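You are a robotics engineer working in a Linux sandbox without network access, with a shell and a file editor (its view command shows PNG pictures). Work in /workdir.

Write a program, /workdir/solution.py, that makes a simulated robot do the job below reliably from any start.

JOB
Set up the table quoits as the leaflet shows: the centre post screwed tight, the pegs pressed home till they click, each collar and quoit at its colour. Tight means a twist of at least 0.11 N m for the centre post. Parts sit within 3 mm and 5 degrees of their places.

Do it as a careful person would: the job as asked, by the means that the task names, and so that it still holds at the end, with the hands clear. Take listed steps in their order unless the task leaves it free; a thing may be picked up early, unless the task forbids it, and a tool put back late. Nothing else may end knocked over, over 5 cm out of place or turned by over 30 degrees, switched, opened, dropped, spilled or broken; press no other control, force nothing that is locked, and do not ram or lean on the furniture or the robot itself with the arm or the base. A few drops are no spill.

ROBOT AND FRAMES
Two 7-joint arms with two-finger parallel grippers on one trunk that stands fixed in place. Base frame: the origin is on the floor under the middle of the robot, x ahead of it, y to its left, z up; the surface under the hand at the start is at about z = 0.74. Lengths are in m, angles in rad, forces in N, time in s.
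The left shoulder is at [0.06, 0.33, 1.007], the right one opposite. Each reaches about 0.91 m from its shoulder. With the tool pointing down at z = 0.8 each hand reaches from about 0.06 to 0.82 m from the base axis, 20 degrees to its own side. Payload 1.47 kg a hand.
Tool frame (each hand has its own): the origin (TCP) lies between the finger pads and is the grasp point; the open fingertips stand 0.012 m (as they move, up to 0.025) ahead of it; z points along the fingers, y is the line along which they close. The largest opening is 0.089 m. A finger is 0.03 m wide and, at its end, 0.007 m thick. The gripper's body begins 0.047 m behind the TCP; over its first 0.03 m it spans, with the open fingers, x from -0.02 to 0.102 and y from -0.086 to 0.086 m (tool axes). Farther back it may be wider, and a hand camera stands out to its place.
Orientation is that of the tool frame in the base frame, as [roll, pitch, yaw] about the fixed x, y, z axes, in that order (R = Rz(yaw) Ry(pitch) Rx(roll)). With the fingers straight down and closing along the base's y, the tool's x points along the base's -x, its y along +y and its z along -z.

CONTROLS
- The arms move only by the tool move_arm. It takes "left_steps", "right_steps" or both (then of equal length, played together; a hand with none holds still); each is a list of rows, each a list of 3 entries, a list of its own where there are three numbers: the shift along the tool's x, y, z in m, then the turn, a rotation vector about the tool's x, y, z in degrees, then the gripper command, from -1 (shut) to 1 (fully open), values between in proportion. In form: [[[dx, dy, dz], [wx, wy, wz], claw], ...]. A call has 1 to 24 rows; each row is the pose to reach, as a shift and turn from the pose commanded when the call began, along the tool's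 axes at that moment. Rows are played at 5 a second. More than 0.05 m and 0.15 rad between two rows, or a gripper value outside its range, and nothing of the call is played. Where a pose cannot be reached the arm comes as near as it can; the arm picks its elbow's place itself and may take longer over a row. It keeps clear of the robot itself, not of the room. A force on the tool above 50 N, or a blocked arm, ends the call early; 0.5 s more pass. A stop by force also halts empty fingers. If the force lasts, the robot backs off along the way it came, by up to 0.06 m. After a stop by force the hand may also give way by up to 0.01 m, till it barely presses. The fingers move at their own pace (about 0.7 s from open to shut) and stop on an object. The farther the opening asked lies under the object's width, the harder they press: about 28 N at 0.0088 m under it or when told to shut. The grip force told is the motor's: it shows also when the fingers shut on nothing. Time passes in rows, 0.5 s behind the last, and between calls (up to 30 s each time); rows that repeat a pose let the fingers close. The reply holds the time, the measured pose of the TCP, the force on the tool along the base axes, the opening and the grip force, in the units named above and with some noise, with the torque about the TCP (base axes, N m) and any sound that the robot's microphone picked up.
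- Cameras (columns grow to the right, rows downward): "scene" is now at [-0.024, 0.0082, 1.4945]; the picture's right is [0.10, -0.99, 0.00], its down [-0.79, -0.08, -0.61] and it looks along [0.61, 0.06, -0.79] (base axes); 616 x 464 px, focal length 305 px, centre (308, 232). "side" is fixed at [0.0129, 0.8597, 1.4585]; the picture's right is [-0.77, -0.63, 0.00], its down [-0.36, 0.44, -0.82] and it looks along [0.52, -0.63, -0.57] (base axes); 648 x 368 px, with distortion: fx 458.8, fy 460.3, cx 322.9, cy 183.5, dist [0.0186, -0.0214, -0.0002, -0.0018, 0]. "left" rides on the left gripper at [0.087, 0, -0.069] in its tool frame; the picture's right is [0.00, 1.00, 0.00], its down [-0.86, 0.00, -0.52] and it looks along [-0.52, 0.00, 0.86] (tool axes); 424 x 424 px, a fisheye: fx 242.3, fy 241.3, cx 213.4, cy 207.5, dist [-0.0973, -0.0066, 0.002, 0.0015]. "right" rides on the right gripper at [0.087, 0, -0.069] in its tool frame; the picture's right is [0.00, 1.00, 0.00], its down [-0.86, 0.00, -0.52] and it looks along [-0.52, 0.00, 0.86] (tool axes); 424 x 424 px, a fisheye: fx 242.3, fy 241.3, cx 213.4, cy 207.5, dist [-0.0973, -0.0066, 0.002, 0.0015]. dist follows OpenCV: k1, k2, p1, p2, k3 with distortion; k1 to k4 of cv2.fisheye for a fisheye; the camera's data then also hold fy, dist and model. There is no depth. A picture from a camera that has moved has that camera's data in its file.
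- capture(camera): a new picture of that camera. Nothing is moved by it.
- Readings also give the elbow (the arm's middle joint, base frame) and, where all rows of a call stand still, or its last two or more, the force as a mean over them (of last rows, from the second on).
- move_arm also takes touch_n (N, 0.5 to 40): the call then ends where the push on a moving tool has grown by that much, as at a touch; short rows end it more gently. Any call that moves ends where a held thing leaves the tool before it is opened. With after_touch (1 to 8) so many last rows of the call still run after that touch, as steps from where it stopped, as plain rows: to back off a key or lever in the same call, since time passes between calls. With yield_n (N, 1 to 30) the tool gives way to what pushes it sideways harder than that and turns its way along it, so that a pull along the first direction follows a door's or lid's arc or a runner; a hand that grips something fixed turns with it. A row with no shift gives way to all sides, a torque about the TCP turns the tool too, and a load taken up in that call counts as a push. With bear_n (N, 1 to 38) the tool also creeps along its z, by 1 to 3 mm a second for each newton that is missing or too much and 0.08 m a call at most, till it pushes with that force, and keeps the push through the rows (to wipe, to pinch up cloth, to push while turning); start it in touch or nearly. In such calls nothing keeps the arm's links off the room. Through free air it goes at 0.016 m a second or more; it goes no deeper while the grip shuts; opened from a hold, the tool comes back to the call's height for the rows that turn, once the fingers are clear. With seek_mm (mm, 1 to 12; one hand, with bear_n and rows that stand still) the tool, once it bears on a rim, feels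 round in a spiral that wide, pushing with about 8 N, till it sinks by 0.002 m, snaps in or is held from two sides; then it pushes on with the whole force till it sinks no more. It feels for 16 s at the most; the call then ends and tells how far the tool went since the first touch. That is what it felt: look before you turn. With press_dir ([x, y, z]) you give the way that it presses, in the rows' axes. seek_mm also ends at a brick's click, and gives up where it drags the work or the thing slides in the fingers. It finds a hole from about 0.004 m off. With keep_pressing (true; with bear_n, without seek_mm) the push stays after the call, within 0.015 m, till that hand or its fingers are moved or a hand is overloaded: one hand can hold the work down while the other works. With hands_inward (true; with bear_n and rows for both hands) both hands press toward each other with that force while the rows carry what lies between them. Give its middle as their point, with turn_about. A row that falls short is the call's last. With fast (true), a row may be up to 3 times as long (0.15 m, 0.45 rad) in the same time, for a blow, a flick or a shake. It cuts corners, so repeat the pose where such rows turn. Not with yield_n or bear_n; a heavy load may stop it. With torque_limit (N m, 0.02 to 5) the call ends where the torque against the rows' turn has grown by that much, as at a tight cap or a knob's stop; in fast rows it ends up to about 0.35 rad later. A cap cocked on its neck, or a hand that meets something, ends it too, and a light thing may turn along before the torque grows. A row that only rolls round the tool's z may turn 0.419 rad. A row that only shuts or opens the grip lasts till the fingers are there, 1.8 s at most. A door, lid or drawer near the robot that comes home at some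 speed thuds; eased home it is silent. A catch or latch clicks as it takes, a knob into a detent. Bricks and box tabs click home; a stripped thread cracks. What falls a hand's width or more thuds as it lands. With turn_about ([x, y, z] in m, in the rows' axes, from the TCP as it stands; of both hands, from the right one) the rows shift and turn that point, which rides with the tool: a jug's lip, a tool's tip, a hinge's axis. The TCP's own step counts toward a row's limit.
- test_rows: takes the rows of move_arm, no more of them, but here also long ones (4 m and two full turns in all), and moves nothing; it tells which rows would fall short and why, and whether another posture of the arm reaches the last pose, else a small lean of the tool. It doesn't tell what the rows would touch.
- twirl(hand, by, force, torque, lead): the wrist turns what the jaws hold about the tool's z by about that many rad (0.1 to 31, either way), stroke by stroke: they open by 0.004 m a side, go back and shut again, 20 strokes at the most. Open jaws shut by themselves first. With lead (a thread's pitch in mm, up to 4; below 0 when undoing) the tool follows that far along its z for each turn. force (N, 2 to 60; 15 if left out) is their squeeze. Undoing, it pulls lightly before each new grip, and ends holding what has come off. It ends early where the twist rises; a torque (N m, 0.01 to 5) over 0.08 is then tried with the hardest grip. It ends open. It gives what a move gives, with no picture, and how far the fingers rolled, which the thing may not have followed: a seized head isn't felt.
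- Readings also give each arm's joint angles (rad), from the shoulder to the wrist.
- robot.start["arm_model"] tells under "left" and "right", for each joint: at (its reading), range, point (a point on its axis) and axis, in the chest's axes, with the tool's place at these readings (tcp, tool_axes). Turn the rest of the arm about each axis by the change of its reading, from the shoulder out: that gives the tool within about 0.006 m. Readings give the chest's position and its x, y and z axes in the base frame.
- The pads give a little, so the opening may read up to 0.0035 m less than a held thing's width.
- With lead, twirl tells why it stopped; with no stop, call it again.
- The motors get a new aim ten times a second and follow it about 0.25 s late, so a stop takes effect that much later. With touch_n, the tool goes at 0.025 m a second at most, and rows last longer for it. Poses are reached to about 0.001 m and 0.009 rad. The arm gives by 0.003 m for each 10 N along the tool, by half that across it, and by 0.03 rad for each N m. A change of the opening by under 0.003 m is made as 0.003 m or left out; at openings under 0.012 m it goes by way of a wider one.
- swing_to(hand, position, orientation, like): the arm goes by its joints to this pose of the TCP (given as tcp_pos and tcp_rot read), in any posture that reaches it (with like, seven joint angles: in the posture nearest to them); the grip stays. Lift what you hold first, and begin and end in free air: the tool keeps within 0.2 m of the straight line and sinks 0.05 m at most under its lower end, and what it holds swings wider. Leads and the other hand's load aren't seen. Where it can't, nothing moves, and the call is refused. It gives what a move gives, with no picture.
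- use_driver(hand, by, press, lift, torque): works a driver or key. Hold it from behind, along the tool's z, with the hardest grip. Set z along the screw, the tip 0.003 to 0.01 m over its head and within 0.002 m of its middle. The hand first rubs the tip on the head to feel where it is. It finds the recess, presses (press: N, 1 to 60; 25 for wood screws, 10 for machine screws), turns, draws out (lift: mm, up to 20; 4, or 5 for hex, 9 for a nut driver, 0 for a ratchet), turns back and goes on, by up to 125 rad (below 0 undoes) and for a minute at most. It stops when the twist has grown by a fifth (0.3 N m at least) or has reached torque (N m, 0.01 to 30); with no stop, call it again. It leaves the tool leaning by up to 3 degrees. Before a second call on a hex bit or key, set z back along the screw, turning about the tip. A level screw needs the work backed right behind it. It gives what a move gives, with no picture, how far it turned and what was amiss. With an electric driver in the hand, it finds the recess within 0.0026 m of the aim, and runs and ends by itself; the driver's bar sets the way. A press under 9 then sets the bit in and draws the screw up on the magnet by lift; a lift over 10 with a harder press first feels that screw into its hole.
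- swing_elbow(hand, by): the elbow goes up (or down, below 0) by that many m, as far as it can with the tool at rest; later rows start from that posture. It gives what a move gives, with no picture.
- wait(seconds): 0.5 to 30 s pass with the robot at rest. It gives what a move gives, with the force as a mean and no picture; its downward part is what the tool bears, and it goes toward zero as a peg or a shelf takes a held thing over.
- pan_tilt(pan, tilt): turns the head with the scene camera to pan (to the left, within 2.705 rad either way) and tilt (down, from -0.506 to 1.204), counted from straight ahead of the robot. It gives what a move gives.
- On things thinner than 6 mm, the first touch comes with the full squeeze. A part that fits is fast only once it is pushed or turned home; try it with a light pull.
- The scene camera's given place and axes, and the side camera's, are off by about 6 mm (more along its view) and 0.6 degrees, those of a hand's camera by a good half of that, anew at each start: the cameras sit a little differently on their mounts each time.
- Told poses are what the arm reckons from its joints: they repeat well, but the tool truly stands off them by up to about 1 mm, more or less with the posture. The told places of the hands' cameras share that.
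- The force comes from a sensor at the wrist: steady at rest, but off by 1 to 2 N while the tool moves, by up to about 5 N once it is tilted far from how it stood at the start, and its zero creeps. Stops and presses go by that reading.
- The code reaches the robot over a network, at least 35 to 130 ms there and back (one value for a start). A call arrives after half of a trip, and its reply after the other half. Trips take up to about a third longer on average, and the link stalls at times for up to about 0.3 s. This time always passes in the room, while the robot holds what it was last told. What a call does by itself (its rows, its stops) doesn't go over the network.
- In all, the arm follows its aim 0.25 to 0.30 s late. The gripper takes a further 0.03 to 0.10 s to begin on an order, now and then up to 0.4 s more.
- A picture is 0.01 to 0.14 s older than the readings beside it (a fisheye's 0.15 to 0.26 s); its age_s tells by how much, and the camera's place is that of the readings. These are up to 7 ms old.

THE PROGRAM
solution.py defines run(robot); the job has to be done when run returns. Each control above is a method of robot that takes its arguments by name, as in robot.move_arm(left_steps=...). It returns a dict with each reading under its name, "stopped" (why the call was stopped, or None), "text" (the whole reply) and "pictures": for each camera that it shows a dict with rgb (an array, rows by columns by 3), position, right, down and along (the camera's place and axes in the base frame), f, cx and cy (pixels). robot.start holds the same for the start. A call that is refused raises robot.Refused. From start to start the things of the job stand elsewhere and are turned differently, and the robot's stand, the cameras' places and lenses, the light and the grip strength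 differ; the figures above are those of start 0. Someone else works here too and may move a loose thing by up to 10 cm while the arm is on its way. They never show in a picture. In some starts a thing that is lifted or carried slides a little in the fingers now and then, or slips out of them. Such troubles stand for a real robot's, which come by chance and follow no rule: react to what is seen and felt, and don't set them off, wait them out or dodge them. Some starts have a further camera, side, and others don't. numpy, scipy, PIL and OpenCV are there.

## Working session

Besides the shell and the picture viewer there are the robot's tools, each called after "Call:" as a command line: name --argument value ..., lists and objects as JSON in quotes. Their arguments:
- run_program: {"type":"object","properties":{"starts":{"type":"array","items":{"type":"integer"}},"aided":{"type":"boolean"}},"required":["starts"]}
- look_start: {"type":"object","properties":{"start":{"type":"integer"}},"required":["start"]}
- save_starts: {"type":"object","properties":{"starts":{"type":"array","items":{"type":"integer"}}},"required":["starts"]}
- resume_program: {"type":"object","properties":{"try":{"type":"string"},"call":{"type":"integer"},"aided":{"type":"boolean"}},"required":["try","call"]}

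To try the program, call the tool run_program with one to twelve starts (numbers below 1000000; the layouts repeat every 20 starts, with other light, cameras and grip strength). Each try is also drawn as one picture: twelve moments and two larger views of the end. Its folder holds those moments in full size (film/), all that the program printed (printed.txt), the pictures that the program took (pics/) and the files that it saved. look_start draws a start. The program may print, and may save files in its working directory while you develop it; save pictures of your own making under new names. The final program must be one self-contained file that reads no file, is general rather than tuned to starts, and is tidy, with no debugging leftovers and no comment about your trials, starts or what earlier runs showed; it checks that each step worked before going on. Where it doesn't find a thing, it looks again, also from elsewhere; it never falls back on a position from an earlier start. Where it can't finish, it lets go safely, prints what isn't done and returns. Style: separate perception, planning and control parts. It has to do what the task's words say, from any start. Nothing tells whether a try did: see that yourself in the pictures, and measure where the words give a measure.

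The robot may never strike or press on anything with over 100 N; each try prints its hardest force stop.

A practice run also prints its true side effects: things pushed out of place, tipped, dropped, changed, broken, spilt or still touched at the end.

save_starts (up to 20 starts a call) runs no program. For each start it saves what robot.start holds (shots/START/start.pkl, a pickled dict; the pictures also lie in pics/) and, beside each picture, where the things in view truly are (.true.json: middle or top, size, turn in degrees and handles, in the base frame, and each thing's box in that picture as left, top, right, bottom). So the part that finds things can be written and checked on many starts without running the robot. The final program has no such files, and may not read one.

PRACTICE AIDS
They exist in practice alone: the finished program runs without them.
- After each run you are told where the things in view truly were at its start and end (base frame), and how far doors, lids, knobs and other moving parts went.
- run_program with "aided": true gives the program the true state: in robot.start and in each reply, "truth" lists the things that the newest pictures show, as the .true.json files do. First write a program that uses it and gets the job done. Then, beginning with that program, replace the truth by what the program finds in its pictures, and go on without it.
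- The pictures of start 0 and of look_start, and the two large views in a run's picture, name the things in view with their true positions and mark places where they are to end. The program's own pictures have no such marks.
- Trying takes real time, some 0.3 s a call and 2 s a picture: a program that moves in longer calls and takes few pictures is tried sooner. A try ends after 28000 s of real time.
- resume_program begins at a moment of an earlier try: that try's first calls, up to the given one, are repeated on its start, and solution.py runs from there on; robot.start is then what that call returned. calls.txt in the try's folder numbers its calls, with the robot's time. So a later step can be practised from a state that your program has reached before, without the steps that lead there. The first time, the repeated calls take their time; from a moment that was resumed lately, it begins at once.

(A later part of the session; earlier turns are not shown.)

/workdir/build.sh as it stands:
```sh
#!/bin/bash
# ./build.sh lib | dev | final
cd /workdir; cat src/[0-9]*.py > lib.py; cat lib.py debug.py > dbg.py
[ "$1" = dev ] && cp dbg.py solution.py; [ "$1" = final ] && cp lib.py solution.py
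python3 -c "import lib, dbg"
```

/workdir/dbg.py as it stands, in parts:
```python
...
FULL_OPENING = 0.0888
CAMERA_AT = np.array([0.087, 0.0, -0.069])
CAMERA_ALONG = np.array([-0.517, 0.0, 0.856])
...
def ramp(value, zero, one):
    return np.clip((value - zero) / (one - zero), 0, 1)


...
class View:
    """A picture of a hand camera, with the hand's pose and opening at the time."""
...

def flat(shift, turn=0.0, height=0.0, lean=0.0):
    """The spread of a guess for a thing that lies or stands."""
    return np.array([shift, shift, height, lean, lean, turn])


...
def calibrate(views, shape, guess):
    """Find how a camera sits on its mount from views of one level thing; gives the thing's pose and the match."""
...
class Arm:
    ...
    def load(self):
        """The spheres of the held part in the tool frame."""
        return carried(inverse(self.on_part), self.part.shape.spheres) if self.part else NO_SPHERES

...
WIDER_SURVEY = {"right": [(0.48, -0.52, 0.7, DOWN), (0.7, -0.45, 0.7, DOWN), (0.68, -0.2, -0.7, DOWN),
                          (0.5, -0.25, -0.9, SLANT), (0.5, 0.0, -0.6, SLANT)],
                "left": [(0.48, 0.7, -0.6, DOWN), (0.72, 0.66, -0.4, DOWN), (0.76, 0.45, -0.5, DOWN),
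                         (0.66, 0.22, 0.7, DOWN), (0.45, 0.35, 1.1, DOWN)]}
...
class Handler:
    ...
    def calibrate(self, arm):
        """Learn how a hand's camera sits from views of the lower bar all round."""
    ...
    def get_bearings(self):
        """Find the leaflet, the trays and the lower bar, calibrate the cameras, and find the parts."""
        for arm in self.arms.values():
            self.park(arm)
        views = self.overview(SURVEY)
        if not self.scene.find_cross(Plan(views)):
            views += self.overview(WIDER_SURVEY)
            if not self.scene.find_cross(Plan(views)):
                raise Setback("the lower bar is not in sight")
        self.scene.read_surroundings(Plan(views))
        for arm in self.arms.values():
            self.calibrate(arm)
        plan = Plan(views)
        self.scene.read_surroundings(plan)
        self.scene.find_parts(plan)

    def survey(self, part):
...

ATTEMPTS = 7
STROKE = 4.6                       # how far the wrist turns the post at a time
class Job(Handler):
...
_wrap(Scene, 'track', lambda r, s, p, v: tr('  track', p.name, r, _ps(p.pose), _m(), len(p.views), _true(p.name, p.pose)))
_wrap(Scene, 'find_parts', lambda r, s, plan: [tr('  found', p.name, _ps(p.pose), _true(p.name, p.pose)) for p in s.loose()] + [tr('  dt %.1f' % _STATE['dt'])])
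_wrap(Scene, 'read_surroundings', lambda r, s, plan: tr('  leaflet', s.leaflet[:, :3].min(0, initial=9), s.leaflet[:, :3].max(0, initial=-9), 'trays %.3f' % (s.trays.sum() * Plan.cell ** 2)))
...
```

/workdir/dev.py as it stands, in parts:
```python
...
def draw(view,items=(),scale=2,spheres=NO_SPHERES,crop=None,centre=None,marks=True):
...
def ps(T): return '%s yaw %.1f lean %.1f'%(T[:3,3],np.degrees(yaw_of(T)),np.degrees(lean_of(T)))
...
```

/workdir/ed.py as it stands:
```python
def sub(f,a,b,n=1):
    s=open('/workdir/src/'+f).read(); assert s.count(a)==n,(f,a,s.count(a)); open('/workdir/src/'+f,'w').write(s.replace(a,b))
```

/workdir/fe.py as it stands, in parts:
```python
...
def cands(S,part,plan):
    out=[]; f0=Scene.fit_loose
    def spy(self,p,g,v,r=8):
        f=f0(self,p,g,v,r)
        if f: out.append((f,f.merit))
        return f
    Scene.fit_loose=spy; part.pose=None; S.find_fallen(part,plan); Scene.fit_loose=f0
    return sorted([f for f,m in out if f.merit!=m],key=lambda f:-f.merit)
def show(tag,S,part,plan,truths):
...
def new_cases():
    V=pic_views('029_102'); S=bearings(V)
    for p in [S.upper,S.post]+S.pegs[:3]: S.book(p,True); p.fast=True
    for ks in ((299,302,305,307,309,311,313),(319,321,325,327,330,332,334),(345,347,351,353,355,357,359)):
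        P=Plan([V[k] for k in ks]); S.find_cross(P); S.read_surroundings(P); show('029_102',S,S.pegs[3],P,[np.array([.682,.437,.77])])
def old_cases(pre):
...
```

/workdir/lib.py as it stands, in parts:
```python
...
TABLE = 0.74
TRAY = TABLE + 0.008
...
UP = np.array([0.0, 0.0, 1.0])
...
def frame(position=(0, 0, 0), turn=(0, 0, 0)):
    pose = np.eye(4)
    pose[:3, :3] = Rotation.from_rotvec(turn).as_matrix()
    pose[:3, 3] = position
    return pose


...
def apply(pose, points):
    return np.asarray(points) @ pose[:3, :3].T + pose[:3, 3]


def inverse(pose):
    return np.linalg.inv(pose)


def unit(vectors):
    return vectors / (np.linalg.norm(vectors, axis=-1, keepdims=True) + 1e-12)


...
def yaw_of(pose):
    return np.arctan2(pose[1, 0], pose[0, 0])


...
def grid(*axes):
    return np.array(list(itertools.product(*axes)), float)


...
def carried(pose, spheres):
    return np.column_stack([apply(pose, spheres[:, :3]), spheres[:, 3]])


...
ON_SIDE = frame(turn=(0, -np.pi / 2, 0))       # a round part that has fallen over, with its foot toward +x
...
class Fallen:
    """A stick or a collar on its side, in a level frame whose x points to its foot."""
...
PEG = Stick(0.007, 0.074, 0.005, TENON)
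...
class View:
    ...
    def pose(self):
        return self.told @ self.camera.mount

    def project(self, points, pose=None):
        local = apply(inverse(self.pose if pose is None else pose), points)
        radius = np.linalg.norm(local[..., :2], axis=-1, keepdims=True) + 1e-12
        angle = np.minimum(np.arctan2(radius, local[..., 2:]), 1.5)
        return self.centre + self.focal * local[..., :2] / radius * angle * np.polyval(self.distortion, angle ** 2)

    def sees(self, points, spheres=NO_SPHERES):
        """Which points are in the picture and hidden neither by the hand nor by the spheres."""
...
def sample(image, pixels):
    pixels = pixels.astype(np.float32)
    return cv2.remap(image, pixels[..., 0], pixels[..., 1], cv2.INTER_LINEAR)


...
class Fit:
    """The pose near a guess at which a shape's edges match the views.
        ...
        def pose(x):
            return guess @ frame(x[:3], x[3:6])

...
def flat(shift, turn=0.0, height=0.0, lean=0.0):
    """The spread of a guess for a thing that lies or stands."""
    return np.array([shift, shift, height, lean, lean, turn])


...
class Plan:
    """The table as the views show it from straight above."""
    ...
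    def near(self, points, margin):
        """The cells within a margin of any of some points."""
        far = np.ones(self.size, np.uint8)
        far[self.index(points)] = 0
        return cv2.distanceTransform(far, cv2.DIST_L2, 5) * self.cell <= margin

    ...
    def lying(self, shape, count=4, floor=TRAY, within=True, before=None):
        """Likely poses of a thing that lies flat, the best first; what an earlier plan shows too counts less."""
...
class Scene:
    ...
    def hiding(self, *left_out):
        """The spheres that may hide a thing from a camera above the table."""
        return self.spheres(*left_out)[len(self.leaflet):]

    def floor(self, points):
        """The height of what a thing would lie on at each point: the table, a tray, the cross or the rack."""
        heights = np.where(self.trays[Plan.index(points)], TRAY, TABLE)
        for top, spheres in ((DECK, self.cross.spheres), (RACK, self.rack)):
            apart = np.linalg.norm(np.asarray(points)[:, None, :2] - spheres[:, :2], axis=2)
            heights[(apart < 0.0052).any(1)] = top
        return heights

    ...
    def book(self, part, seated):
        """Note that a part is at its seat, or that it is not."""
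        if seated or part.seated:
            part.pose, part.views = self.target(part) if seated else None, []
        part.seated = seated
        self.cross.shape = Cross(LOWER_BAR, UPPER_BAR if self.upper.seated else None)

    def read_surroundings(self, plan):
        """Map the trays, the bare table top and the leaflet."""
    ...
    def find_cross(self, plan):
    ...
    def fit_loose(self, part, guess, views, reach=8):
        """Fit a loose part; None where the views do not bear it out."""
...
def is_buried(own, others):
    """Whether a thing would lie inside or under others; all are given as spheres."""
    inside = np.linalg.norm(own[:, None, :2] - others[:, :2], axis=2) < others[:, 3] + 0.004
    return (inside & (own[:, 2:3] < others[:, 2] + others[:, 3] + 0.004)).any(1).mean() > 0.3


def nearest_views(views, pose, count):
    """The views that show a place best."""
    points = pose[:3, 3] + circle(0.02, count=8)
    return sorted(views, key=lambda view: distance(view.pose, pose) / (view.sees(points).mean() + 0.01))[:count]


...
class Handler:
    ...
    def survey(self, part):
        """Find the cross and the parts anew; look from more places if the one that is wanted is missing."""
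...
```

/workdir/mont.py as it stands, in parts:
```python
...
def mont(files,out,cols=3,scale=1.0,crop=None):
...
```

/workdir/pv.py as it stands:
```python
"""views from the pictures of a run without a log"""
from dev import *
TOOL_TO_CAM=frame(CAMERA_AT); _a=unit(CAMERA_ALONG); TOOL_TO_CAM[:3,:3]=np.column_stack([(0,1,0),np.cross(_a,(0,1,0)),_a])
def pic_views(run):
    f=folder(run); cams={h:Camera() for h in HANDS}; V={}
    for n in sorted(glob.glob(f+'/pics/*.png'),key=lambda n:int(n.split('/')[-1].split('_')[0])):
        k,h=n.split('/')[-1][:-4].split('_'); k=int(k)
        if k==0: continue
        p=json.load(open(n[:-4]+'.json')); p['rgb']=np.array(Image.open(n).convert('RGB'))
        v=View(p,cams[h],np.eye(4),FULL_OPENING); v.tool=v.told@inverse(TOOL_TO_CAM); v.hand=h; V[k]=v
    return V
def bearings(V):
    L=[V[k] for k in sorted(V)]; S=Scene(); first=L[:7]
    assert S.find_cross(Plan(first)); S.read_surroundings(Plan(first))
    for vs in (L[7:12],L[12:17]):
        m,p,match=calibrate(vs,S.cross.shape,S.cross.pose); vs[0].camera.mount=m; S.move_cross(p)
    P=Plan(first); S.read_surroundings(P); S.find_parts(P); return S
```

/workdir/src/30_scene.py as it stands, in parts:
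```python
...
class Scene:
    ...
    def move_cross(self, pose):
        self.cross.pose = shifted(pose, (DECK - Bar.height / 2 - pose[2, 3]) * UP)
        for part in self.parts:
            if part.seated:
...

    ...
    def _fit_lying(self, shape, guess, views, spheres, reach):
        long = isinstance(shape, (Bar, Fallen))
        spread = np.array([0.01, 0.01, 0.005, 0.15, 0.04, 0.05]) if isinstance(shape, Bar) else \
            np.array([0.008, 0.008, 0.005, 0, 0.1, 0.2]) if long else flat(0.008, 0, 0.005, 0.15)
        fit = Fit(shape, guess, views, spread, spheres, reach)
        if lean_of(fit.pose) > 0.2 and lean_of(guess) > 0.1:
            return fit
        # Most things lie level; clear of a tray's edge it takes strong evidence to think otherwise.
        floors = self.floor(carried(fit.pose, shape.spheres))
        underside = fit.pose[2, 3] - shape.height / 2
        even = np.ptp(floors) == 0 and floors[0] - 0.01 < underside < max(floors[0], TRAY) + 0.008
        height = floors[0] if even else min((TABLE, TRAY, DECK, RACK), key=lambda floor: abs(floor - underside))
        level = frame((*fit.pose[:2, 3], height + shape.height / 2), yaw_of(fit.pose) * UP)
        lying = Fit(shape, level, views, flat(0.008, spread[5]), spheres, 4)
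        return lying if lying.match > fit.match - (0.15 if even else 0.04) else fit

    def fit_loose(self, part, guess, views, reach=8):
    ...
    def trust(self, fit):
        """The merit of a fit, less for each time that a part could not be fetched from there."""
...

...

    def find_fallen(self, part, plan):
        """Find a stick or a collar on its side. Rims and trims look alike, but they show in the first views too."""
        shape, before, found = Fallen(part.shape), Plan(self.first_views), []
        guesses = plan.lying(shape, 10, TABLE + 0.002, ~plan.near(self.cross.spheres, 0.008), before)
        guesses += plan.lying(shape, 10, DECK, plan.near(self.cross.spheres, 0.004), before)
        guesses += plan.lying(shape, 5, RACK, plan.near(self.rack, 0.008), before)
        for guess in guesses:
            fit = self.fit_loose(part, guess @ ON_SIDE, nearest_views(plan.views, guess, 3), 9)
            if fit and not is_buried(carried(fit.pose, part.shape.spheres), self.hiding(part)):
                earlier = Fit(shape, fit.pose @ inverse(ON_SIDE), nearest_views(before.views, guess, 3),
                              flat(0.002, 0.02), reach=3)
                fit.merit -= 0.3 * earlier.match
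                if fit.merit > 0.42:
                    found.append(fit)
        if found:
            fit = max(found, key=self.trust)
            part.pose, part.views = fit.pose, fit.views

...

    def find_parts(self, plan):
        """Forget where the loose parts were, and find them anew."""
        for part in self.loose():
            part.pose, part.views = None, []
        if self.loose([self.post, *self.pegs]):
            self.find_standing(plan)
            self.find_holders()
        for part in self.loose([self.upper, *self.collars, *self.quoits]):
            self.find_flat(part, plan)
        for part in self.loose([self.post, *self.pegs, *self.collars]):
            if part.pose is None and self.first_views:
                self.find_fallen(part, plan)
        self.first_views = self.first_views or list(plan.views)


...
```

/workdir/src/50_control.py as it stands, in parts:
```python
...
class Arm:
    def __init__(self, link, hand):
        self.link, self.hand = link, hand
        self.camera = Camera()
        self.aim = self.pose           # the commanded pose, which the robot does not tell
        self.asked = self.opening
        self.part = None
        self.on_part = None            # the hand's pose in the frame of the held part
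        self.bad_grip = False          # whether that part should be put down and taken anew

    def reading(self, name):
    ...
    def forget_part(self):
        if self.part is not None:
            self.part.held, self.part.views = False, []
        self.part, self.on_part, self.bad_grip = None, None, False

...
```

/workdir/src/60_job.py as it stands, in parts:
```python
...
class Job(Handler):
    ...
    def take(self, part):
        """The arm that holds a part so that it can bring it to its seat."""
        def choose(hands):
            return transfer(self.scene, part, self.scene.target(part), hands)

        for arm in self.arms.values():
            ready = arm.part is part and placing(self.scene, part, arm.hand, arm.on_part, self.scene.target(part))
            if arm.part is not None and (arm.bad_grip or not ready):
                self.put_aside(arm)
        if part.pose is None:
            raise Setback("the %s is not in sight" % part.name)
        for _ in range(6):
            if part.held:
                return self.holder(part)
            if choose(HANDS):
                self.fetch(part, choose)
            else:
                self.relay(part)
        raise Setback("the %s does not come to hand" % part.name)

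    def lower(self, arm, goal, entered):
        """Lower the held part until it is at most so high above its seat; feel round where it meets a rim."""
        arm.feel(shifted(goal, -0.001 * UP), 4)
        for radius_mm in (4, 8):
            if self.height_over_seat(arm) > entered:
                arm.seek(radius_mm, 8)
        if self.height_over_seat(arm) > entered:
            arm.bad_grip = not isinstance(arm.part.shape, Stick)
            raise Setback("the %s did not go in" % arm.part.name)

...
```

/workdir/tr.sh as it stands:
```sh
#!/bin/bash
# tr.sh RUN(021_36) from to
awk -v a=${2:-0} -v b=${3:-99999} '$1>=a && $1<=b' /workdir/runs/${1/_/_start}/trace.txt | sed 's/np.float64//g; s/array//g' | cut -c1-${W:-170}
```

```bash
cd /workdir; cat > /tmp/b.py <<'E'
import sys; sys.path.insert(0,'/workdir')
from fe import *
ims=[]
for f,at in (('022_46_0096',(0.702, 0.226, 0.749)),('022_46_0341',(0.74, 0.345, 0.747)),('022_47_0097',(0.701, 0.196, 0.749)),('024_53_0242',(0.674, 0.013, 0.747)),('024_58_0252',(0.677, 0.073, 0.747))):
    S,vs,T,first=survey(f); S.first_views=first; P=Plan(vs); S.read_surroundings(P)
    part=S.post if at[2]>.748 else S.pegs[-1]; shape=Fallen(part.shape)
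    print(f,[p.name for p in S.parts if p.seated],ps(S.cross.pose),[(t['centre'],t['yaw'],t['tilt']) for t in T if np.allclose(t['centre'],at,atol=.002)])
    G=P.lying(shape,10,TABLE+.002,~P.near(S.cross.spheres,.008),Plan(first))
    g=min(G,key=lambda g:np.linalg.norm(g[:2,3]-at[:2])); fit=S.fit_loose(part,g@ON_SIDE,nearest_views(vs,g,3),9)
    print('   ',ps(g),fit and (ps(fit.pose@inverse(ON_SIDE)),'%.2f %.2f'%(fit.match,fit.merit),is_buried(carried(fit.pose, part.shape.spheres), S.hiding(part))))
    ims+=[draw(v,[],2,crop=80,centre=at) for v in nearest_views(vs,frame(at),2)]
mont(ims,'/tmp/m.png',4,1)
E
python3 /tmp/b.py | cut -c1-220; grep -h "found peg\|found centre" runs/024_start53/trace.txt | awk '$1==242' | cut -c1-120;  grep -h "found peg\|found centre" runs/024_start58/trace.txt | awk '$1==252' | cut -c1-120
```

```text
022_46_0096 ['upper bar'] [0.6056 0.0998 0.75  ] yaw 0.2 lean 0.0 [([0.702, 0.226, 0.749], -95.0, 90)]
    [0.7025 0.225  0.749 ] yaw 174.0 lean 0.0 ('[0.7025 0.2263 0.749 ] yaw 174.7 lean 0.0', '0.87 0.78', np.False_)
022_46_0341 ['upper bar', 'centre post', 'peg for blue'] [0.6037 0.0978 0.75  ] yaw -0.2 lean 0.0 [([0.74, 0.345, 0.747], 168.0, 90)]
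    [0.74  0.345 0.747] yaw 78.0 lean 0.0 ('[0.7409 0.3436 0.747 ] yaw 77.4 lean 0.0', '0.93 0.80', np.False_)
022_47_0097 [] [0.6071 0.0525 0.75  ] yaw 0.7 lean 0.0 [([0.701, 0.196, 0.749], 88.0, 90)]
    [0.7    0.1975 0.749 ] yaw 0.0 lean 0.0 ('[0.6991 0.198  0.753 ] yaw 178.8 lean 1.2', '0.92 0.77', np.False_)
024_53_0242 ['upper bar', 'centre post', 'peg for blue'] [ 0.6073 -0.0528  0.75  ] yaw -0.2 lean 0.0 [([0.674, 0.013, 0.747], -6.0, 90)]
    [0.675 0.015 0.747] yaw 84.0 lean 0.0 ('[0.6761 0.0114 0.747 ] yaw 84.5 lean 0.0', '0.92 0.86', np.False_)
024_58_0252 ['upper bar', 'centre post', 'peg for blue'] [0.6099 0.0023 0.75  ] yaw -3.1 lean 0.0 [([0.677, 0.073, 0.747], 177.0, 90)]
    [0.6775 0.075  0.747 ] yaw 84.0 lean 0.0 ('[0.6788 0.0727 0.747 ] yaw 86.9 lean 0.0', '0.96 0.84', np.False_)
242 t462   found peg for green [0.6568 0.3064 0.7881] y0.0 l0.1 | err [0.8 0.4 0.1] y-94.0 T0
242 t462   found peg for yellow [0.6606 0.3562 0.7881] y-0.0 l0.1 | err [0.6 0.2 0.1] y-94.0 T0
242 t462   found peg for red [0.6761 0.0114 0.747 ] y83.7 l90.0 | err [ 2.1 -1.6 -0. ] y-6.0 T90
252 t516   found peg for green [0.646  0.4158 0.7881] y0.0 l0.1 | err [ 1.  -0.2  0.1] y-90.0 T0
252 t516   found peg for yellow [0.6788 0.0728 0.747 ] y69.3 l90.0 | err [ 1.8 -0.2  0. ] y177.0 T90
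252 t516   found peg for red None 
```

View /tmp/m.png

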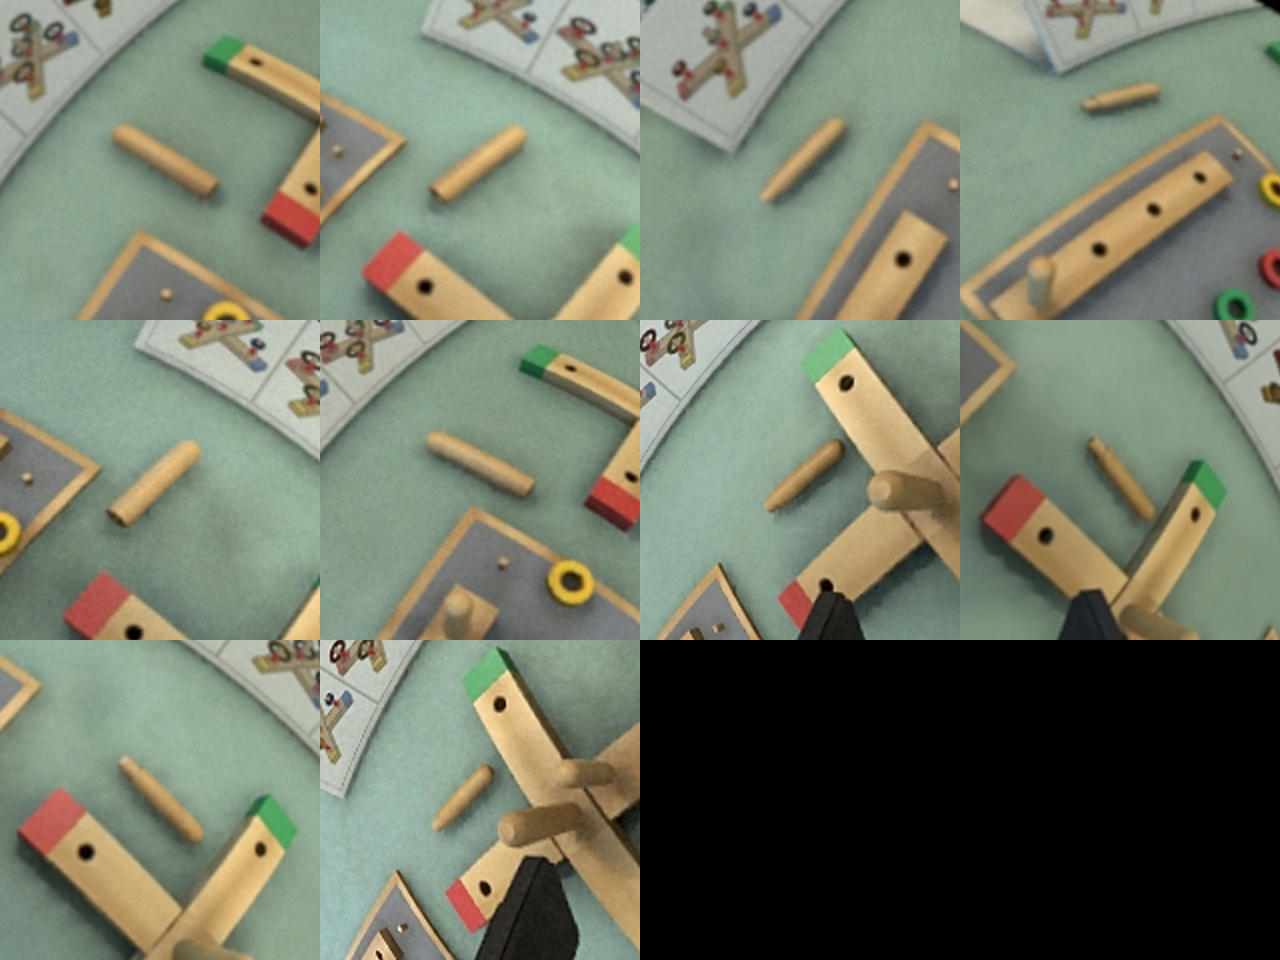

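```bash
cd /workdir; sed -i 's/for f,m in out if f.merit!=m\]/for f,m in out if not is_buried(carried(f.pose, part.shape.spheres), S.hiding(part))]/; s/Scene.fit_loose=f0$/Scene.fit_loose=f0; part.pose=None/' fe.py; cat > /tmp/a.py <<'E'
import sys; sys.path.insert(0,'/workdir')
from pv import *
V=pic_views('029_102'); S=bearings(V)
for p in [S.upper,S.post]+S.pegs[:3]: S.book(p,True); p.fast=True
vs=[V[k] for k in (299,302,305,307,309,311,313)]; P=Plan(vs); S.find_cross(P); S.read_surroundings(P)
shape=Fallen(PEG); g=frame((.6825,.4375,.768),np.radians(84)*UP); near=nearest_views(vs,g,3)
print([np.round(v.pose[:3,3],2) for v in near])
free=Fit(shape,g,near,np.array([0.008, 0.008, 0.005, 0, 0.1, 0.2]),S.hiding(S.pegs[3]),9)
print(ps(free.pose),free.match,free.merit,S.floor(carried(free.pose,shape.spheres)))
for r in (4,6,9):
    lv=Fit(shape,frame((*free.pose[:2,3],.77),yaw_of(free.pose)*UP),near,flat(.008,.2),S.hiding(S.pegs[3]),r); print(r,ps(lv.pose),lv.match,lv.merit)
T=frame((.682,.437,.77),yaw_of(free.pose)*UP)
mont([draw(v,[(shape,p)],6,crop=35) for p in (free.pose,T) for v in near],'/tmp/m.png',3,1)
E
python3 /tmp/a.py
```

```text
[array([0.62, 0.37, 1.04]), array([0.6 , 0.57, 1.04]), array([0.47, 0.51, 1.04])]
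[0.6813 0.4394 0.7762] yaw 84.4 lean 0.3 0.8538681948424068 0.7210978414213047 [0.763 0.763 0.763 0.763 0.763 0.763 0.763 0.763 0.763 0.763 0.763 0.763]
4 [0.683  0.4368 0.77  ] yaw 85.2 lean 0.0 0.6535211267605634 0.6120229818139101
6 [0.683  0.4369 0.77  ] yaw 85.2 lean 0.0 0.6422535211267606 0.5971213042955247
9 [0.6831 0.4368 0.77  ] yaw 84.9 lean 0.0 0.6366197183098592 0.5960539797985506
```

View /tmp/m.png

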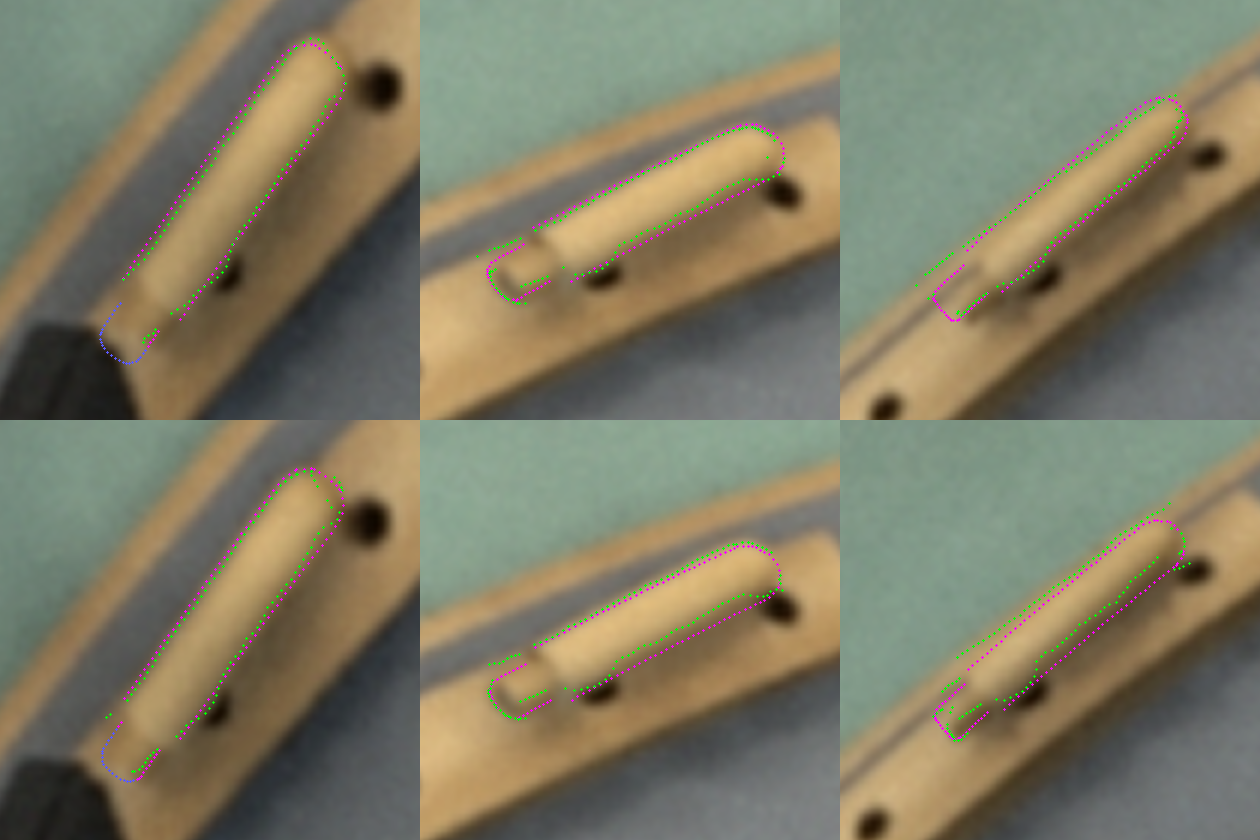

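```bash
cd /workdir; python3 - <<'E'
from ed import sub
sub('30_scene.py','''        # Most things lie level; clear of a tray's edge it takes strong evidence to think otherwise.
''','''        # Most things lie level; on even ground it takes strong evidence to think otherwise, the more so on wood.
''')
sub('30_scene.py','''        return lying if lying.match > fit.match - (0.15 if even else 0.04) else fit
''','''        evidence = 0.04 if not even else 0.15 if height <= TRAY else 0.3
        return lying if lying.match > fit.match - evidence else fit
''')
sub('50_control.py','''        self.bad_grip = False          # whether that part should be put down and taken anew
''','''        self.misses = 0                # how often that part has failed to go in with this grip
''')
sub('50_control.py','self.part, self.on_part, self.bad_grip = None, None, False','self.part, self.on_part, self.misses = None, None, 0')
sub('60_job.py','''            if arm.part is not None and (arm.bad_grip or not ready):
''','''            if arm.part is not None and (not ready or arm.misses > (1 if isinstance(part.shape, Stick) else 0)):
''')
sub('60_job.py','''            arm.bad_grip = not isinstance(arm.part.shape, Stick)
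''','''            arm.misses += 1
''')
E
grep -n bad_grip src/* debug.py; ./build.sh dev
(python3 fe.py new; python3 fe.py 022) > /tmp/fe1.txt 2>&1 & python3 fe.py 023 024 > /tmp/fe2.txt 2>&1; wait; cat /tmp/fe1.txt /tmp/fe2.txt | cut -c1-130; grep -h "SETBACK" runs/02[5-7]*/trace.txt | sed 's/.*SETBACK//; s/the [a-z]* \(collar\|quoit\)/the \1/; s/ for [a-z]*//' | sort | uniq -c | sort -rn
```

```text
029_102      peg for  true 0.51 z0.770 err [1 1 0] | false [('0.47', [0.714, 0.168, 0.767])]
029_102      peg for  true 0.56 z0.770 err [1 0 0] | false [('0.53', [0.713, 0.168, 0.767])]
029_102      peg for  true 0.48 z0.770 err [1 1 0] | false [('0.51', [0.713, 0.168, 0.767])]
022_44_0101  centre p true 0.79 z0.749 err [1 1 0] | false [('0.40', [0.545, 0.06, 0.769])]
022_45_0100  centre p true 0.74 z0.749 err [-5  0  0] | false [('0.24', [0.572, 0.107, 0.769])]
022_45_0359  peg for  true 0.78 z0.755 err [1 0 0] | false [('0.79', [0.716, 0.025, 0.747])]
022_46_0096  centre p true 0.78 z0.749 err [1 0 0] | false [('0.43', [0.524, 0.108, 0.769])]
022_46_0341  peg for  true 0.81 z0.747 err [ 1 -1  0] | false [('0.46', [0.591, 0.048, 0.767])]
022_46_0400  peg for  true 0.81 z0.747 err [2 0 0] | false [('0.56', [0.591, 0.04, 0.767])]
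022_47_0097  centre p true 0.78 z0.749 err [-2  2  4] | false [('0.43', [0.698, 0.065, 0.749])]
023_48_0216  peg for  true 0.82 z0.755 err [ 0 -1  0] | false [('0.60', [0.836, 0.295, 0.747])]
023_49_0074  centre p true 0.92 z0.749 err [-1 -1  0] | false []
023_49_0145  peg for  true 0.73 z0.762 err [ 1 -1  1] | false [('0.83', [0.641, 0.137, 0.747])]
023_49_0212  peg for  true 0.85 z0.755 err [ 0 -1  0] | false [('0.83', [0.642, 0.138, 0.747])]
023_50_0144  peg for  true 0.56 z0.764 err [-1  1  3] | false [('0.49', [0.797, 0.351, 0.747])]
023_50_0186  peg for  true 0.67 z0.756 err [-7 -8 -1] | false [('0.47', [0.796, 0.35, 0.747])]
023_51_0145  peg for  true 0.64 z0.747 err [3 0 0] | false [('0.78', [0.672, 0.356, 0.755])]
023_51_0187  peg for  true 0.76 z0.750 err [-2  0  3] | false [('0.81', [0.672, 0.356, 0.755])]
023_51_0216  peg for  true 0.79 z0.755 err [1 0 0] | false [('0.81', [0.672, 0.356, 0.755])]
023_51_0262  peg for  true 0.80 z0.755 err [1 0 0] | false [('0.75', [0.672, 0.354, 0.755])]
023_52_0145  peg for  true 0.81 z0.755 err [2 0 0] | false [('0.73', [0.751, 0.332, 0.747])]
023_52_0187  peg for  true 0.81 z0.755 err [3 0 0] | false [('0.72', [0.751, 0.332, 0.747])]
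024_53_0242  peg for  true 0.86 z0.747 err [ 2 -2  0] | false [('0.40', [0.562, -0.044, 0.767])]
024_53_0306  peg for  true 0.88 z0.747 err [ 2 -1  0] | false [('0.44', [0.595, -0.11, 0.767])]
024_57_0099  centre p true 0.80 z0.753 err [-3  0  4] | false [('0.31', [0.61, 0.11, 0.769])]
024_58_0252  peg for  true 0.84 z0.747 err [2 0 0] | false [('0.40', [0.591, 0.091, 0.761])]
      5  the fingers shut to 0.0396 m on the upper bar
      5  the collar is not where it was
      4  the fingers touched something above the collar
      3  the peg left the fingers
      2  the quoit left the fingers
      2  no hand can take the upper bar
      1  the quoit is not where it was
      1  the quoit is not in sight
      1  the peg does not seem to be at its place
      1  the collar did not go in
      1  swing_to was refused: it found no way there; nothing moved
      1  7 attempts to lay the upper bar have failed
```

```bash
cd /workdir; cat > /tmp/c.py <<'E'
import sys; sys.path.insert(0,'/workdir')
import fe
from fe import *
def relief(shape,pose,views,spheres):
    out=[]
    axis=apply(pose,grid([0],[0],np.linspace(-.5,.5,15)*(shape.height-shape.tenon-.012)+shape.tenon/2))
    for v in views:
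        seen=axis[v.sees(axis,spheres)]
        if len(seen)<5: continue
        across=unit(np.cross(pose[:3,2],seen-v.pose[:3,3]))
        steps=np.linspace(-1.5,1.5,13)*shape.width/2
        prof=np.median(np.log(sample(v.rgb,v.project(seen[:,None]+steps[:,None]*across[:,None]))+.1),axis=0)
        ridge=prof[4:9][np.argmax(prof[4:9].sum(1))]
        d=np.linalg.norm(prof-ridge,axis=1)
        out.append(min(d[:4].max(),d[9:].max()))
    return out
def show(tag,S,part,plan,truths):
    C=cands(S,part,plan); d=lambda f:min([np.linalg.norm(f.pose[:2,3]-t[:2]) for t in truths] or [9])
    good=[f for f in C if d(f)<.012][:1]; bad=[f for f in C if d(f)>.04 and .4<f.merit<.7][:3]
    r=lambda f:'%.2f z%.3f %s'%(f.merit,f.pose[2,3],np.round(relief(part.shape,f.pose,nearest_views(plan.views,f.pose,4),S.hiding(part)),2))
    print(tag,'T',*map(r,good),'| F',*map(r,bad),flush=True)
fe.show=show
new_cases() if sys.argv[1]=='new' else old_cases(tuple(sys.argv[1:]))
E
(python3 /tmp/c.py new; python3 /tmp/c.py 022) > /tmp/fe1.txt 2>&1 & python3 /tmp/c.py 023 024 > /tmp/fe2.txt 2>&1; wait; cat /tmp/fe1.txt /tmp/fe2.txt | cut -c1-175
```

```text
029_102 T 0.51 z0.770 [0.82 0.77 0.34 0.37] | F 0.47 z0.767 [0.33 0.62 0.58 0.21]
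029_102 T 0.56 z0.770 [0.86 0.74 0.38 0.34] | F 0.53 z0.767 [0.34 0.6  0.61 0.22] 0.42 z0.747 [0.46 0.42 0.39 0.36]
029_102 T 0.48 z0.770 [0.83 0.75 0.33 0.38] | F 0.51 z0.767 [0.35 0.55 0.57 0.21]
022_44_0101 T 0.79 z0.749 [0.53 0.53 0.51 0.45] | F
022_45_0100 T 0.74 z0.749 [0.48 0.5  0.49 0.39] | F
022_45_0359 T 0.78 z0.755 [0.7  0.64 0.63 0.63] | F 0.46 z0.767 [0.36 0.27 0.44 0.24]
022_46_0096 T 0.78 z0.749 [0.48 0.46 0.48 0.37] | F 0.43 z0.769 [0.07 0.21 0.4 ] 0.41 z0.769 [0.06 0.21 0.42]
022_46_0341 T 0.81 z0.747 [0.45 0.35 0.44 0.36] | F 0.46 z0.767 [0.24 0.23 1.06] 0.43 z0.767 [0.1  0.07 0.16 0.16] 0.41 z0.767 [0.65 0.78 0.56 0.77]
022_46_0400 T 0.81 z0.747 [0.45 0.36 0.44 0.36] | F 0.56 z0.767 [0.22 1.21 0.24] 0.56 z0.767 [0.22 1.21 0.24] 0.46 z0.767 [0.41 0.58 0.35 0.45]
022_47_0097 T 0.78 z0.753 [0.51 0.54 0.56 0.37] | F 0.43 z0.749 [0.37 0.29 0.34 0.66] 0.43 z0.749 [0.41 0.3  0.3  0.55]
023_48_0216 T 0.82 z0.755 [0.72 0.62 0.48 0.7 ] | F 0.60 z0.747 [0.4  0.16 0.29 0.28] 0.60 z0.747 [0.4  0.16 0.29 0.28]
023_49_0074 T 0.92 z0.749 [0.42 0.42 0.45 0.4 ] | F
023_49_0145 T 0.73 z0.763 [0.71 0.7  1.29 1.23] | F 0.62 z0.747 [0.35 0.29 0.36 0.32] 0.55 z0.747 [0.35 0.28 0.36 0.33]
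023_49_0212 T 0.85 z0.755 [0.87 0.79 0.64 0.94] | F 0.61 z0.747 [0.36 0.28 0.38 0.34] 0.54 z0.747 [0.36 0.27 0.37 0.35] 0.52 z0.747 [0.34 0.3  0.37 0.33]
023_50_0144 T 0.56 z0.767 [0.61 0.69 0.94 0.92] | F 0.49 z0.747 [1.34 1.24 1.17 0.29]
023_50_0186 T 0.67 z0.755 [0.88 0.98 1.28 0.38] | F 0.47 z0.747 [1.3  0.93 1.18 0.34] 0.40 z0.781 [0.25 0.04 0.34 0.09]
023_51_0145 T 0.64 z0.747 [0.91 0.76 0.26 0.75] | F 0.61 z0.755 [0.66 0.84 0.51 0.62]
023_51_0187 T 0.76 z0.753 [0.62 0.61 0.44 0.52] | F
023_51_0216 T 0.79 z0.755 [0.77 0.81 0.75 0.7 ] | F 0.41 z0.755 [0.61 1.03 1.14 0.45]
023_51_0262 T 0.80 z0.755 [0.93 1.18 1.07 0.66] | F 0.40 z0.755 [0.67 0.91 1.01 0.49]
023_52_0145 T 0.81 z0.755 [0.71 0.58 0.57 0.99] | F
023_52_0187 T 0.81 z0.755 [0.74 0.57 0.54 0.72] | F 0.69 z0.747 [0.99 0.9  0.73 0.91]
024_53_0242 T 0.86 z0.747 [0.4  0.46 0.38 0.4 ] | F
024_53_0306 T 0.88 z0.747 [0.48 0.52 0.55 0.3 ] | F 0.44 z0.767 [0.16 0.7  0.39 0.24]
024_57_0099 T 0.80 z0.757 [0.51 0.5  0.42 0.43] | F
024_58_0252 T 0.84 z0.747 [0.44 0.44 0.38 0.41] | F 0.40 z0.761 [0.88 0.39 0.46]
```

```bash
cd /workdir; python3 - <<'E'
from ed import sub
sub('20_vision.py','''def flat(shift,''','''def relief(shape, pose, views, spheres):
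    """How much a fallen part differs from what shows beside it, on the flank and in the view where it does least."""
    ends = (shape.tenon - shape.height / 2 + 0.006, shape.height / 2 - 0.006)
    axis = apply(pose, grid([0], [0], np.linspace(*ends, 15)))
    least = 1.0
    for view in views:
        seen = axis[view.sees(axis, spheres)]
        if len(seen) >= 5:
            across = shape.width * unit(np.cross(pose[:3, 2], seen - view.pose[:3, 3]))
            lines = seen[:, None] + np.linspace(-0.75, 0.75, 13)[:, None] * across[:, None]
            profile = np.median(np.log(sample(view.rgb, view.project(lines)) + 0.1), axis=0)
            contrast = np.linalg.norm(profile - max(profile[4:9], key=sum), axis=1)
            least = min(least, contrast[:4].max(), contrast[9:].max())
    return least


def flat(shift,''')
sub('30_scene.py','''    def find_fallen(self, part, plan):
        """Find a stick or a collar on its side. Rims and trims look alike, but they show in the first views too."""
        shape, before, found = Fallen(part.shape), Plan(self.first_views), []
''','''    def find_fallen(self, part, plan, last_look):
        """Find a stick or a collar on its side. Rims and trims look alike, but they show in the first views too."""
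        shape, before, spheres, found = Fallen(part.shape), Plan(self.first_views), self.hiding(part), []
''')
sub('30_scene.py','''            if fit and not is_buried(carried(fit.pose, part.shape.spheres), self.hiding(part)):
''','''            if fit and not is_buried(carried(fit.pose, part.shape.spheres), spheres):
''')
sub('30_scene.py','''                fit.merit -= 0.3 * earlier.match
                if fit.merit > 0.42:
''','''                contrast = relief(part.shape, fit.pose, nearest_views(plan.views, guess, 4), spheres)
                fit.merit -= 0.3 * earlier.match + 0.15 * ramp(contrast, 0.32, 0.17)
                if self.trust(fit) > 0.55 or last_look and fit.merit > 0.36:
''')
sub('30_scene.py','''    def find_parts(self, plan):
        """Forget where the loose parts were, and find them anew."""''','''    def find_parts(self, plan, last_look=False):
        """Forget where the loose parts were, and find them anew; at the last look a doubtful find will do."""''')
sub('30_scene.py','self.find_fallen(part, plan)','self.find_fallen(part, plan, last_look)')
sub('55_skills.py','''                scene.find_parts(plan)
                if part.pose''','''                scene.find_parts(plan, last_look=spots is WIDER_SURVEY)
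                if part.pose''')
sub('60_job.py','ATTEMPTS = 7','ATTEMPTS = 9')
E
sed -i "s/lambda r, s, plan: \[tr('  found'/lambda r, s, plan, **k: [tr('  found'/; s/^ATTEMPTS = 7$//" debug.py; sed -i 's/S.find_fallen(part,plan)/S.find_fallen(part,plan,True)/' fe.py; ./build.sh dev; python3 fe.py new; sed -n 255,261p runs/029_start102/calls.txt
cat > /tmp/probe_rack.py <<'E'


import glob, json
from PIL import Image
def _bearings(self):
    T2C = frame(CAMERA_AT); a = unit(CAMERA_ALONG); T2C[:3, :3] = np.column_stack([(0, 1, 0), np.cross(a, (0, 1, 0)), a])
    L = []
    for n in sorted(glob.glob('/workdir/runs/029_start102/pics/*.png'))[4:21]:
        h = n[:-4].split('_')[-1]; p = json.load(open(n[:-4] + '.json')); p['rgb'] = np.array(Image.open(n).convert('RGB'))
        v = View(p, self.arms[h].camera, np.eye(4), FULL_OPENING); v.tool = v.told @ inverse(T2C); L.append(v)
    S = self.scene; S.find_cross(Plan(L[:7])); S.read_surroundings(Plan(L[:7]))
    for vs in (L[7:12], L[12:17]):
        m, p, match = calibrate(vs, S.cross.shape, S.cross.pose); vs[0].camera.mount = m; S.move_cross(p)
    P = Plan(L[:7]); S.read_surroundings(P); S.find_parts(P)
    for p in [S.upper, S.post] + S.pegs[:3]: S.book(p, True); p.fast = True
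    S.pegs[3].pose = None
    S.collars, S.quoits = S.collars, S.quoits
Job.get_bearings = _bearings
Job.thread_ring = lambda self, ring: (_ for _ in ()).throw(RuntimeError('probe over'))
E
cat dbg.py /tmp/probe_rack.py > solution.py
```

```text
029_102      peg for  true 0.51 z0.770 err [1 1 0] | false [('0.36', [0.714, 0.168, 0.767])]
029_102      peg for  true 0.56 z0.770 err [1 0 0] | false [('0.42', [0.713, 0.168, 0.767])]
029_102      peg for  true 0.48 z0.770 err [1 1 0] | false [('0.40', [0.713, 0.168, 0.767])]
255 456.0 s capture
256 458.9 s move_arm
257 459.9 s move_arm
258 463.4 s move_arm
259 467.0 s move_arm
260 467.1 s capture
261 472.0 s move_arm
```

Call:
resume_program --try "029_start102" --call 262 --aided true

```text
start 102: the program ran to its end; ended at 611 s after 60 calls; force stops 0; side effects: none; picture: runs/031_start102/film.png
truly, at the start (base frame, m): lower cross bar middle [0.655, 0.15, 0.757], turned -90.0 degrees; upper cross bar middle [0.512, 0.483, 0.758], turned -100.0 degrees; red collar middle [0.586, 0.415, 0.754], turned -100.0 degrees; red quoit middle [0.631, -0.277, 0.753], turned 76.0 degrees; blue collar middle [0.571, 0.684, 0.746], turned 123.0 degrees; blue quoit middle [0.557, -0.085, 0.753], turned -29.0 degrees; yellow collar middle [0.576, 0.361, 0.754], turned -100.0 degrees; yellow quoit middle [0.655, -0.186, 0.753], turned -22.0 degrees; green collar middle [0.595, 0.468, 0.754], turned -100.0 degrees; green quoit middle [0.531, -0.204, 0.753], turned -52.0 degrees; white collar middle [0.605, 0.521, 0.754], turned -100.0 degrees; white quoit middle [0.694, -0.067, 0.753], turned 128.0 degrees; centre post middle [0.66, 0.349, 0.79], turned -100.0 degrees; peg middle [0.697, 0.551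, 0.788], turned -100.0 degrees; peg middle [0.688, 0.502, 0.788], turned -100.0 degrees; peg middle [0.679, 0.453, 0.788], turned -100.0 degrees
truly, at the end (base frame, m): lower cross bar middle [0.652, 0.155, 0.757], turned -90.0 degrees; upper cross bar middle [0.651, 0.154, 0.75], turned 0.0 degrees; red collar middle [0.585, 0.415, 0.754], turned -100.0 degrees; red quoit middle [0.631, -0.277, 0.753], turned 76.0 degrees; blue collar middle [0.571, 0.684, 0.746], turned 123.0 degrees; blue quoit middle [0.557, -0.085, 0.753], turned -29.0 degrees; yellow collar middle [0.576, 0.362, 0.754], turned -100.0 degrees; yellow quoit middle [0.655, -0.186, 0.753], turned -22.0 degrees; green collar middle [0.595, 0.468, 0.754], turned -100.0 degrees; green quoit middle [0.531, -0.204, 0.753], turned -52.0 degrees; white collar middle [0.605, 0.521, 0.754], turned -100.0 degrees; white quoit middle [0.694, -0.067, 0.753], turned 128.0 degrees; centre post middle [0.652, 0.155, 0.802], turned -139.0 degrees; peg middle [0.651, 0.244, 0.786], turned -150.0 degrees; peg middle [0.561, 0.155, 0.786], turned -160.0 degrees; peg middle [0.741, 0.154, 0.785], turned -151.0 degrees
Setback while trying to put in the peg for red: the peg for red is not in sight.
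Traceback (most recent call last):
  File "solution.py", line 2180, in _g
    try: return _f(self)
                ~~^^^^^^
  File "solution.py", line 2031, in work
    action(part)
    ~~~~~~^^^^^^
  File "solution.py", line 2210, in <lambda>
    Job.thread_ring = lambda self, ring: (_ for _ in ()).throw(RuntimeError('probe over'))
                                         ~~~~~~~~~~~~~~~~~~~~~^^^^^^^^^^^^^^^^^^^^^^^^^^^^
  File "solution.py", line 2210, in <genexpr>
    Job.thread_ring = lambda self, ring: (_ for _ in ()).throw(RuntimeError('probe over'))
RuntimeError: probe over

Stopped: probe over.
Not done: put on the blue collar; put on the green collar; put on the yellow collar; put on the red collar; put on the white collar; put on the blue quoit; put on the green quoit; put on the yellow quoit; put on the red quoit; put on the white quoit.
calls 60 t 611.1 cpu 41
```

```bash
cd /workdir; cp -r src old/src_031; W=150 ./tr.sh 031_102 | grep -v "found .* \(collar\|quoit\)" | grep -v "     \. " | head -40
```

```text
0 t0   cross True [0.6562 0.1537 0.75  ] y0.1 l0.0 m0.75/212 
0 t0   leaflet [ 0.8173 -0.074   0.74  ] [0.9876 0.3935 1.02  ] trays 0.142
0 t0   calib 5 [ 1.8  2.7 -0.7] [ 0.9 -2.8 -1.8] [0.6544 0.1508 0.75  ] y0.2 l0.0 0.93 
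0 t0   calib 5 [3.6 2.5 1.4] [-2.7 -0.4 -4.3] [0.6558 0.1508 0.75  ] y-0.0 l0.0 0.91 
0 t0   leaflet [ 0.8132 -0.0731  0.74  ] [0.991  0.3943 1.02  ] trays 0.142
0 t0   found upper bar [0.5112 0.4825 0.758 ] y-100.0 l0.0 
0 t0   found centre post [0.6594 0.3502 0.791 ] y-0.0 l0.1 
0 t0   found peg for blue [0.6692 0.4044 0.7888] y-0.0 l0.0 
0 t0   found peg for green [0.6778 0.4536 0.7881] y-0.0 l0.1 
0 t0   found peg for yellow [0.6861 0.5027 0.7885] y-0.0 l0.1 
0 t0   found peg for red [0.6944 0.5511 0.7884] y-0.0 l0.1 
0 t0   dt 9.5
0 t0 SETBACK the peg for red is not in sight
1 t492 SURVEY peg for red
17 t524   cross True [0.6519 0.1547 0.75  ] y-0.6 l0.0 m0.81/354 | err [-0.1  1.7 -0. ] y-91.0 T0
17 t524   leaflet [ 0.8212 -0.0349  0.74  ] [0.999  0.4325 1.02  ] trays 0.142
17 t524   found peg for red [0.6833 0.4373 0.77  ] y84.5 l90.0 | err [1.3 0.3 0. ] y175.0 T90
17 t524   dt 17.6
17 t524   transfer peg for red ('left', ([ 0.681,  0.406,  0.79 ,  1.493,  1.009, -0.079]), 0.026, (1.02)) dt 0.1
17 t524 FETCH peg for red
17 t524   transfer peg for red ('left', ([ 0.681,  0.406,  0.79 ,  1.493,  1.009, -0.079]), 0.026, (1.02)) dt 0.1
19 t550   track peg for red True [0.683  0.4377 0.77  ] y88.3 l90.0 m0.72/358 3 | err [1.  0.7 0. ] y175.0 T90
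19 t550   transfer peg for red ('left', ([ 0.68 ,  0.406,  0.79 ,  1.488,  1.009, -0.084]), 0.026, (1.02)) dt 0.1
22 t553   track peg for red True [0.683  0.4363 0.77  ] y85.7 l90.0 m0.55/367 3 | err [ 1.  -0.7 -0. ] y175.0 T90
26 t560   INHAND peg for red [0.6 0.2 0.4 0. ] F [-1.0, -2.4, -0.6]
27 t560   held peg for red [-0.  0.  0.] 0.72 0.72 /40 true [0.6 0.2 0.4 0. ] at [ 0.68  0.4   0.81  1.46  1.01 -0.11]
28 t565   SLIDE peg for red [-0.5  0.1  0.2  1.8] F [-0.3, 0.8, 0.4]
29 t565   held peg for red [ 0.  0. -0.] 0.62 0.74 /34 true [-0.5  0.1  0.2  1.8] at [ 0.66  0.26  0.93  1.04 -0.48  0.28]
29 t565   cross True [0.6516 0.1542 0.75  ] y-0.7 l0.0 m0.70/345 | err [-0.4  1.2 -0. ] y-91.0 T0
34 t572   held peg for red [ 0. -0.  0.] 0.71 0.71 /34 true [-0.5  0.1  0.2  1.8] at [ 0.66  0.26  0.84  1.03 -0.48  0.29]
34 t572   cross True [0.6519 0.1533 0.75  ] y-0.7 l0.0 m0.73/292 | err [-0.1  0.3 -0. ] y-91.0 T0
35 t574 PRESS
36 t575   SLIDE peg for red [-0.1  0.2  0.6 -0.3] F [0.4, 0.8, 3.6]
42 t582   SLIDE peg for red [-1.5  0.5 -2.8  0.9] F [0.1, 0.6, 18.5]
43 t584   SLIDE peg for red [-3.   0.8 -5.1  0.8] F [0.3, 0.6, 18.6]
44 t585   SLIDE peg for red [-3.3  0.6 -6.9  1.8] F [2.3, -0.9, 17.1]
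49 t590   cross True [0.651  0.1549 0.75  ] y-0.2 l0.0 m0.72/326 | err [-1.  -0.1 -0. ] y-90.0 T0
49 t590   seated peg for red True 1 [-1.1 -0.4  5.8] l1.5 m0.61/93 | err [-0.8  0.5  3.8] y-150.0 T2
49 t590 PRESS_HOME peg for red
51 t597 PRESS
```

```bash
cd /workdir; sed -i 's/^DROPS = .*/DROPS = 0.3/' debug.py; ./build.sh dev; tail -c 300 solution.py | head -3; grep -n "^DROPS\|^ATTEMPTS" solution.py
```

```text
_tb.format_exc()[-500:])
    finally:
        print('calls', len(_LOG), 't', _STATE.get('t'), 'cpu %.0f' % _time.process_time())
1805:ATTEMPTS = 9
2158:DROPS = 0.3
```

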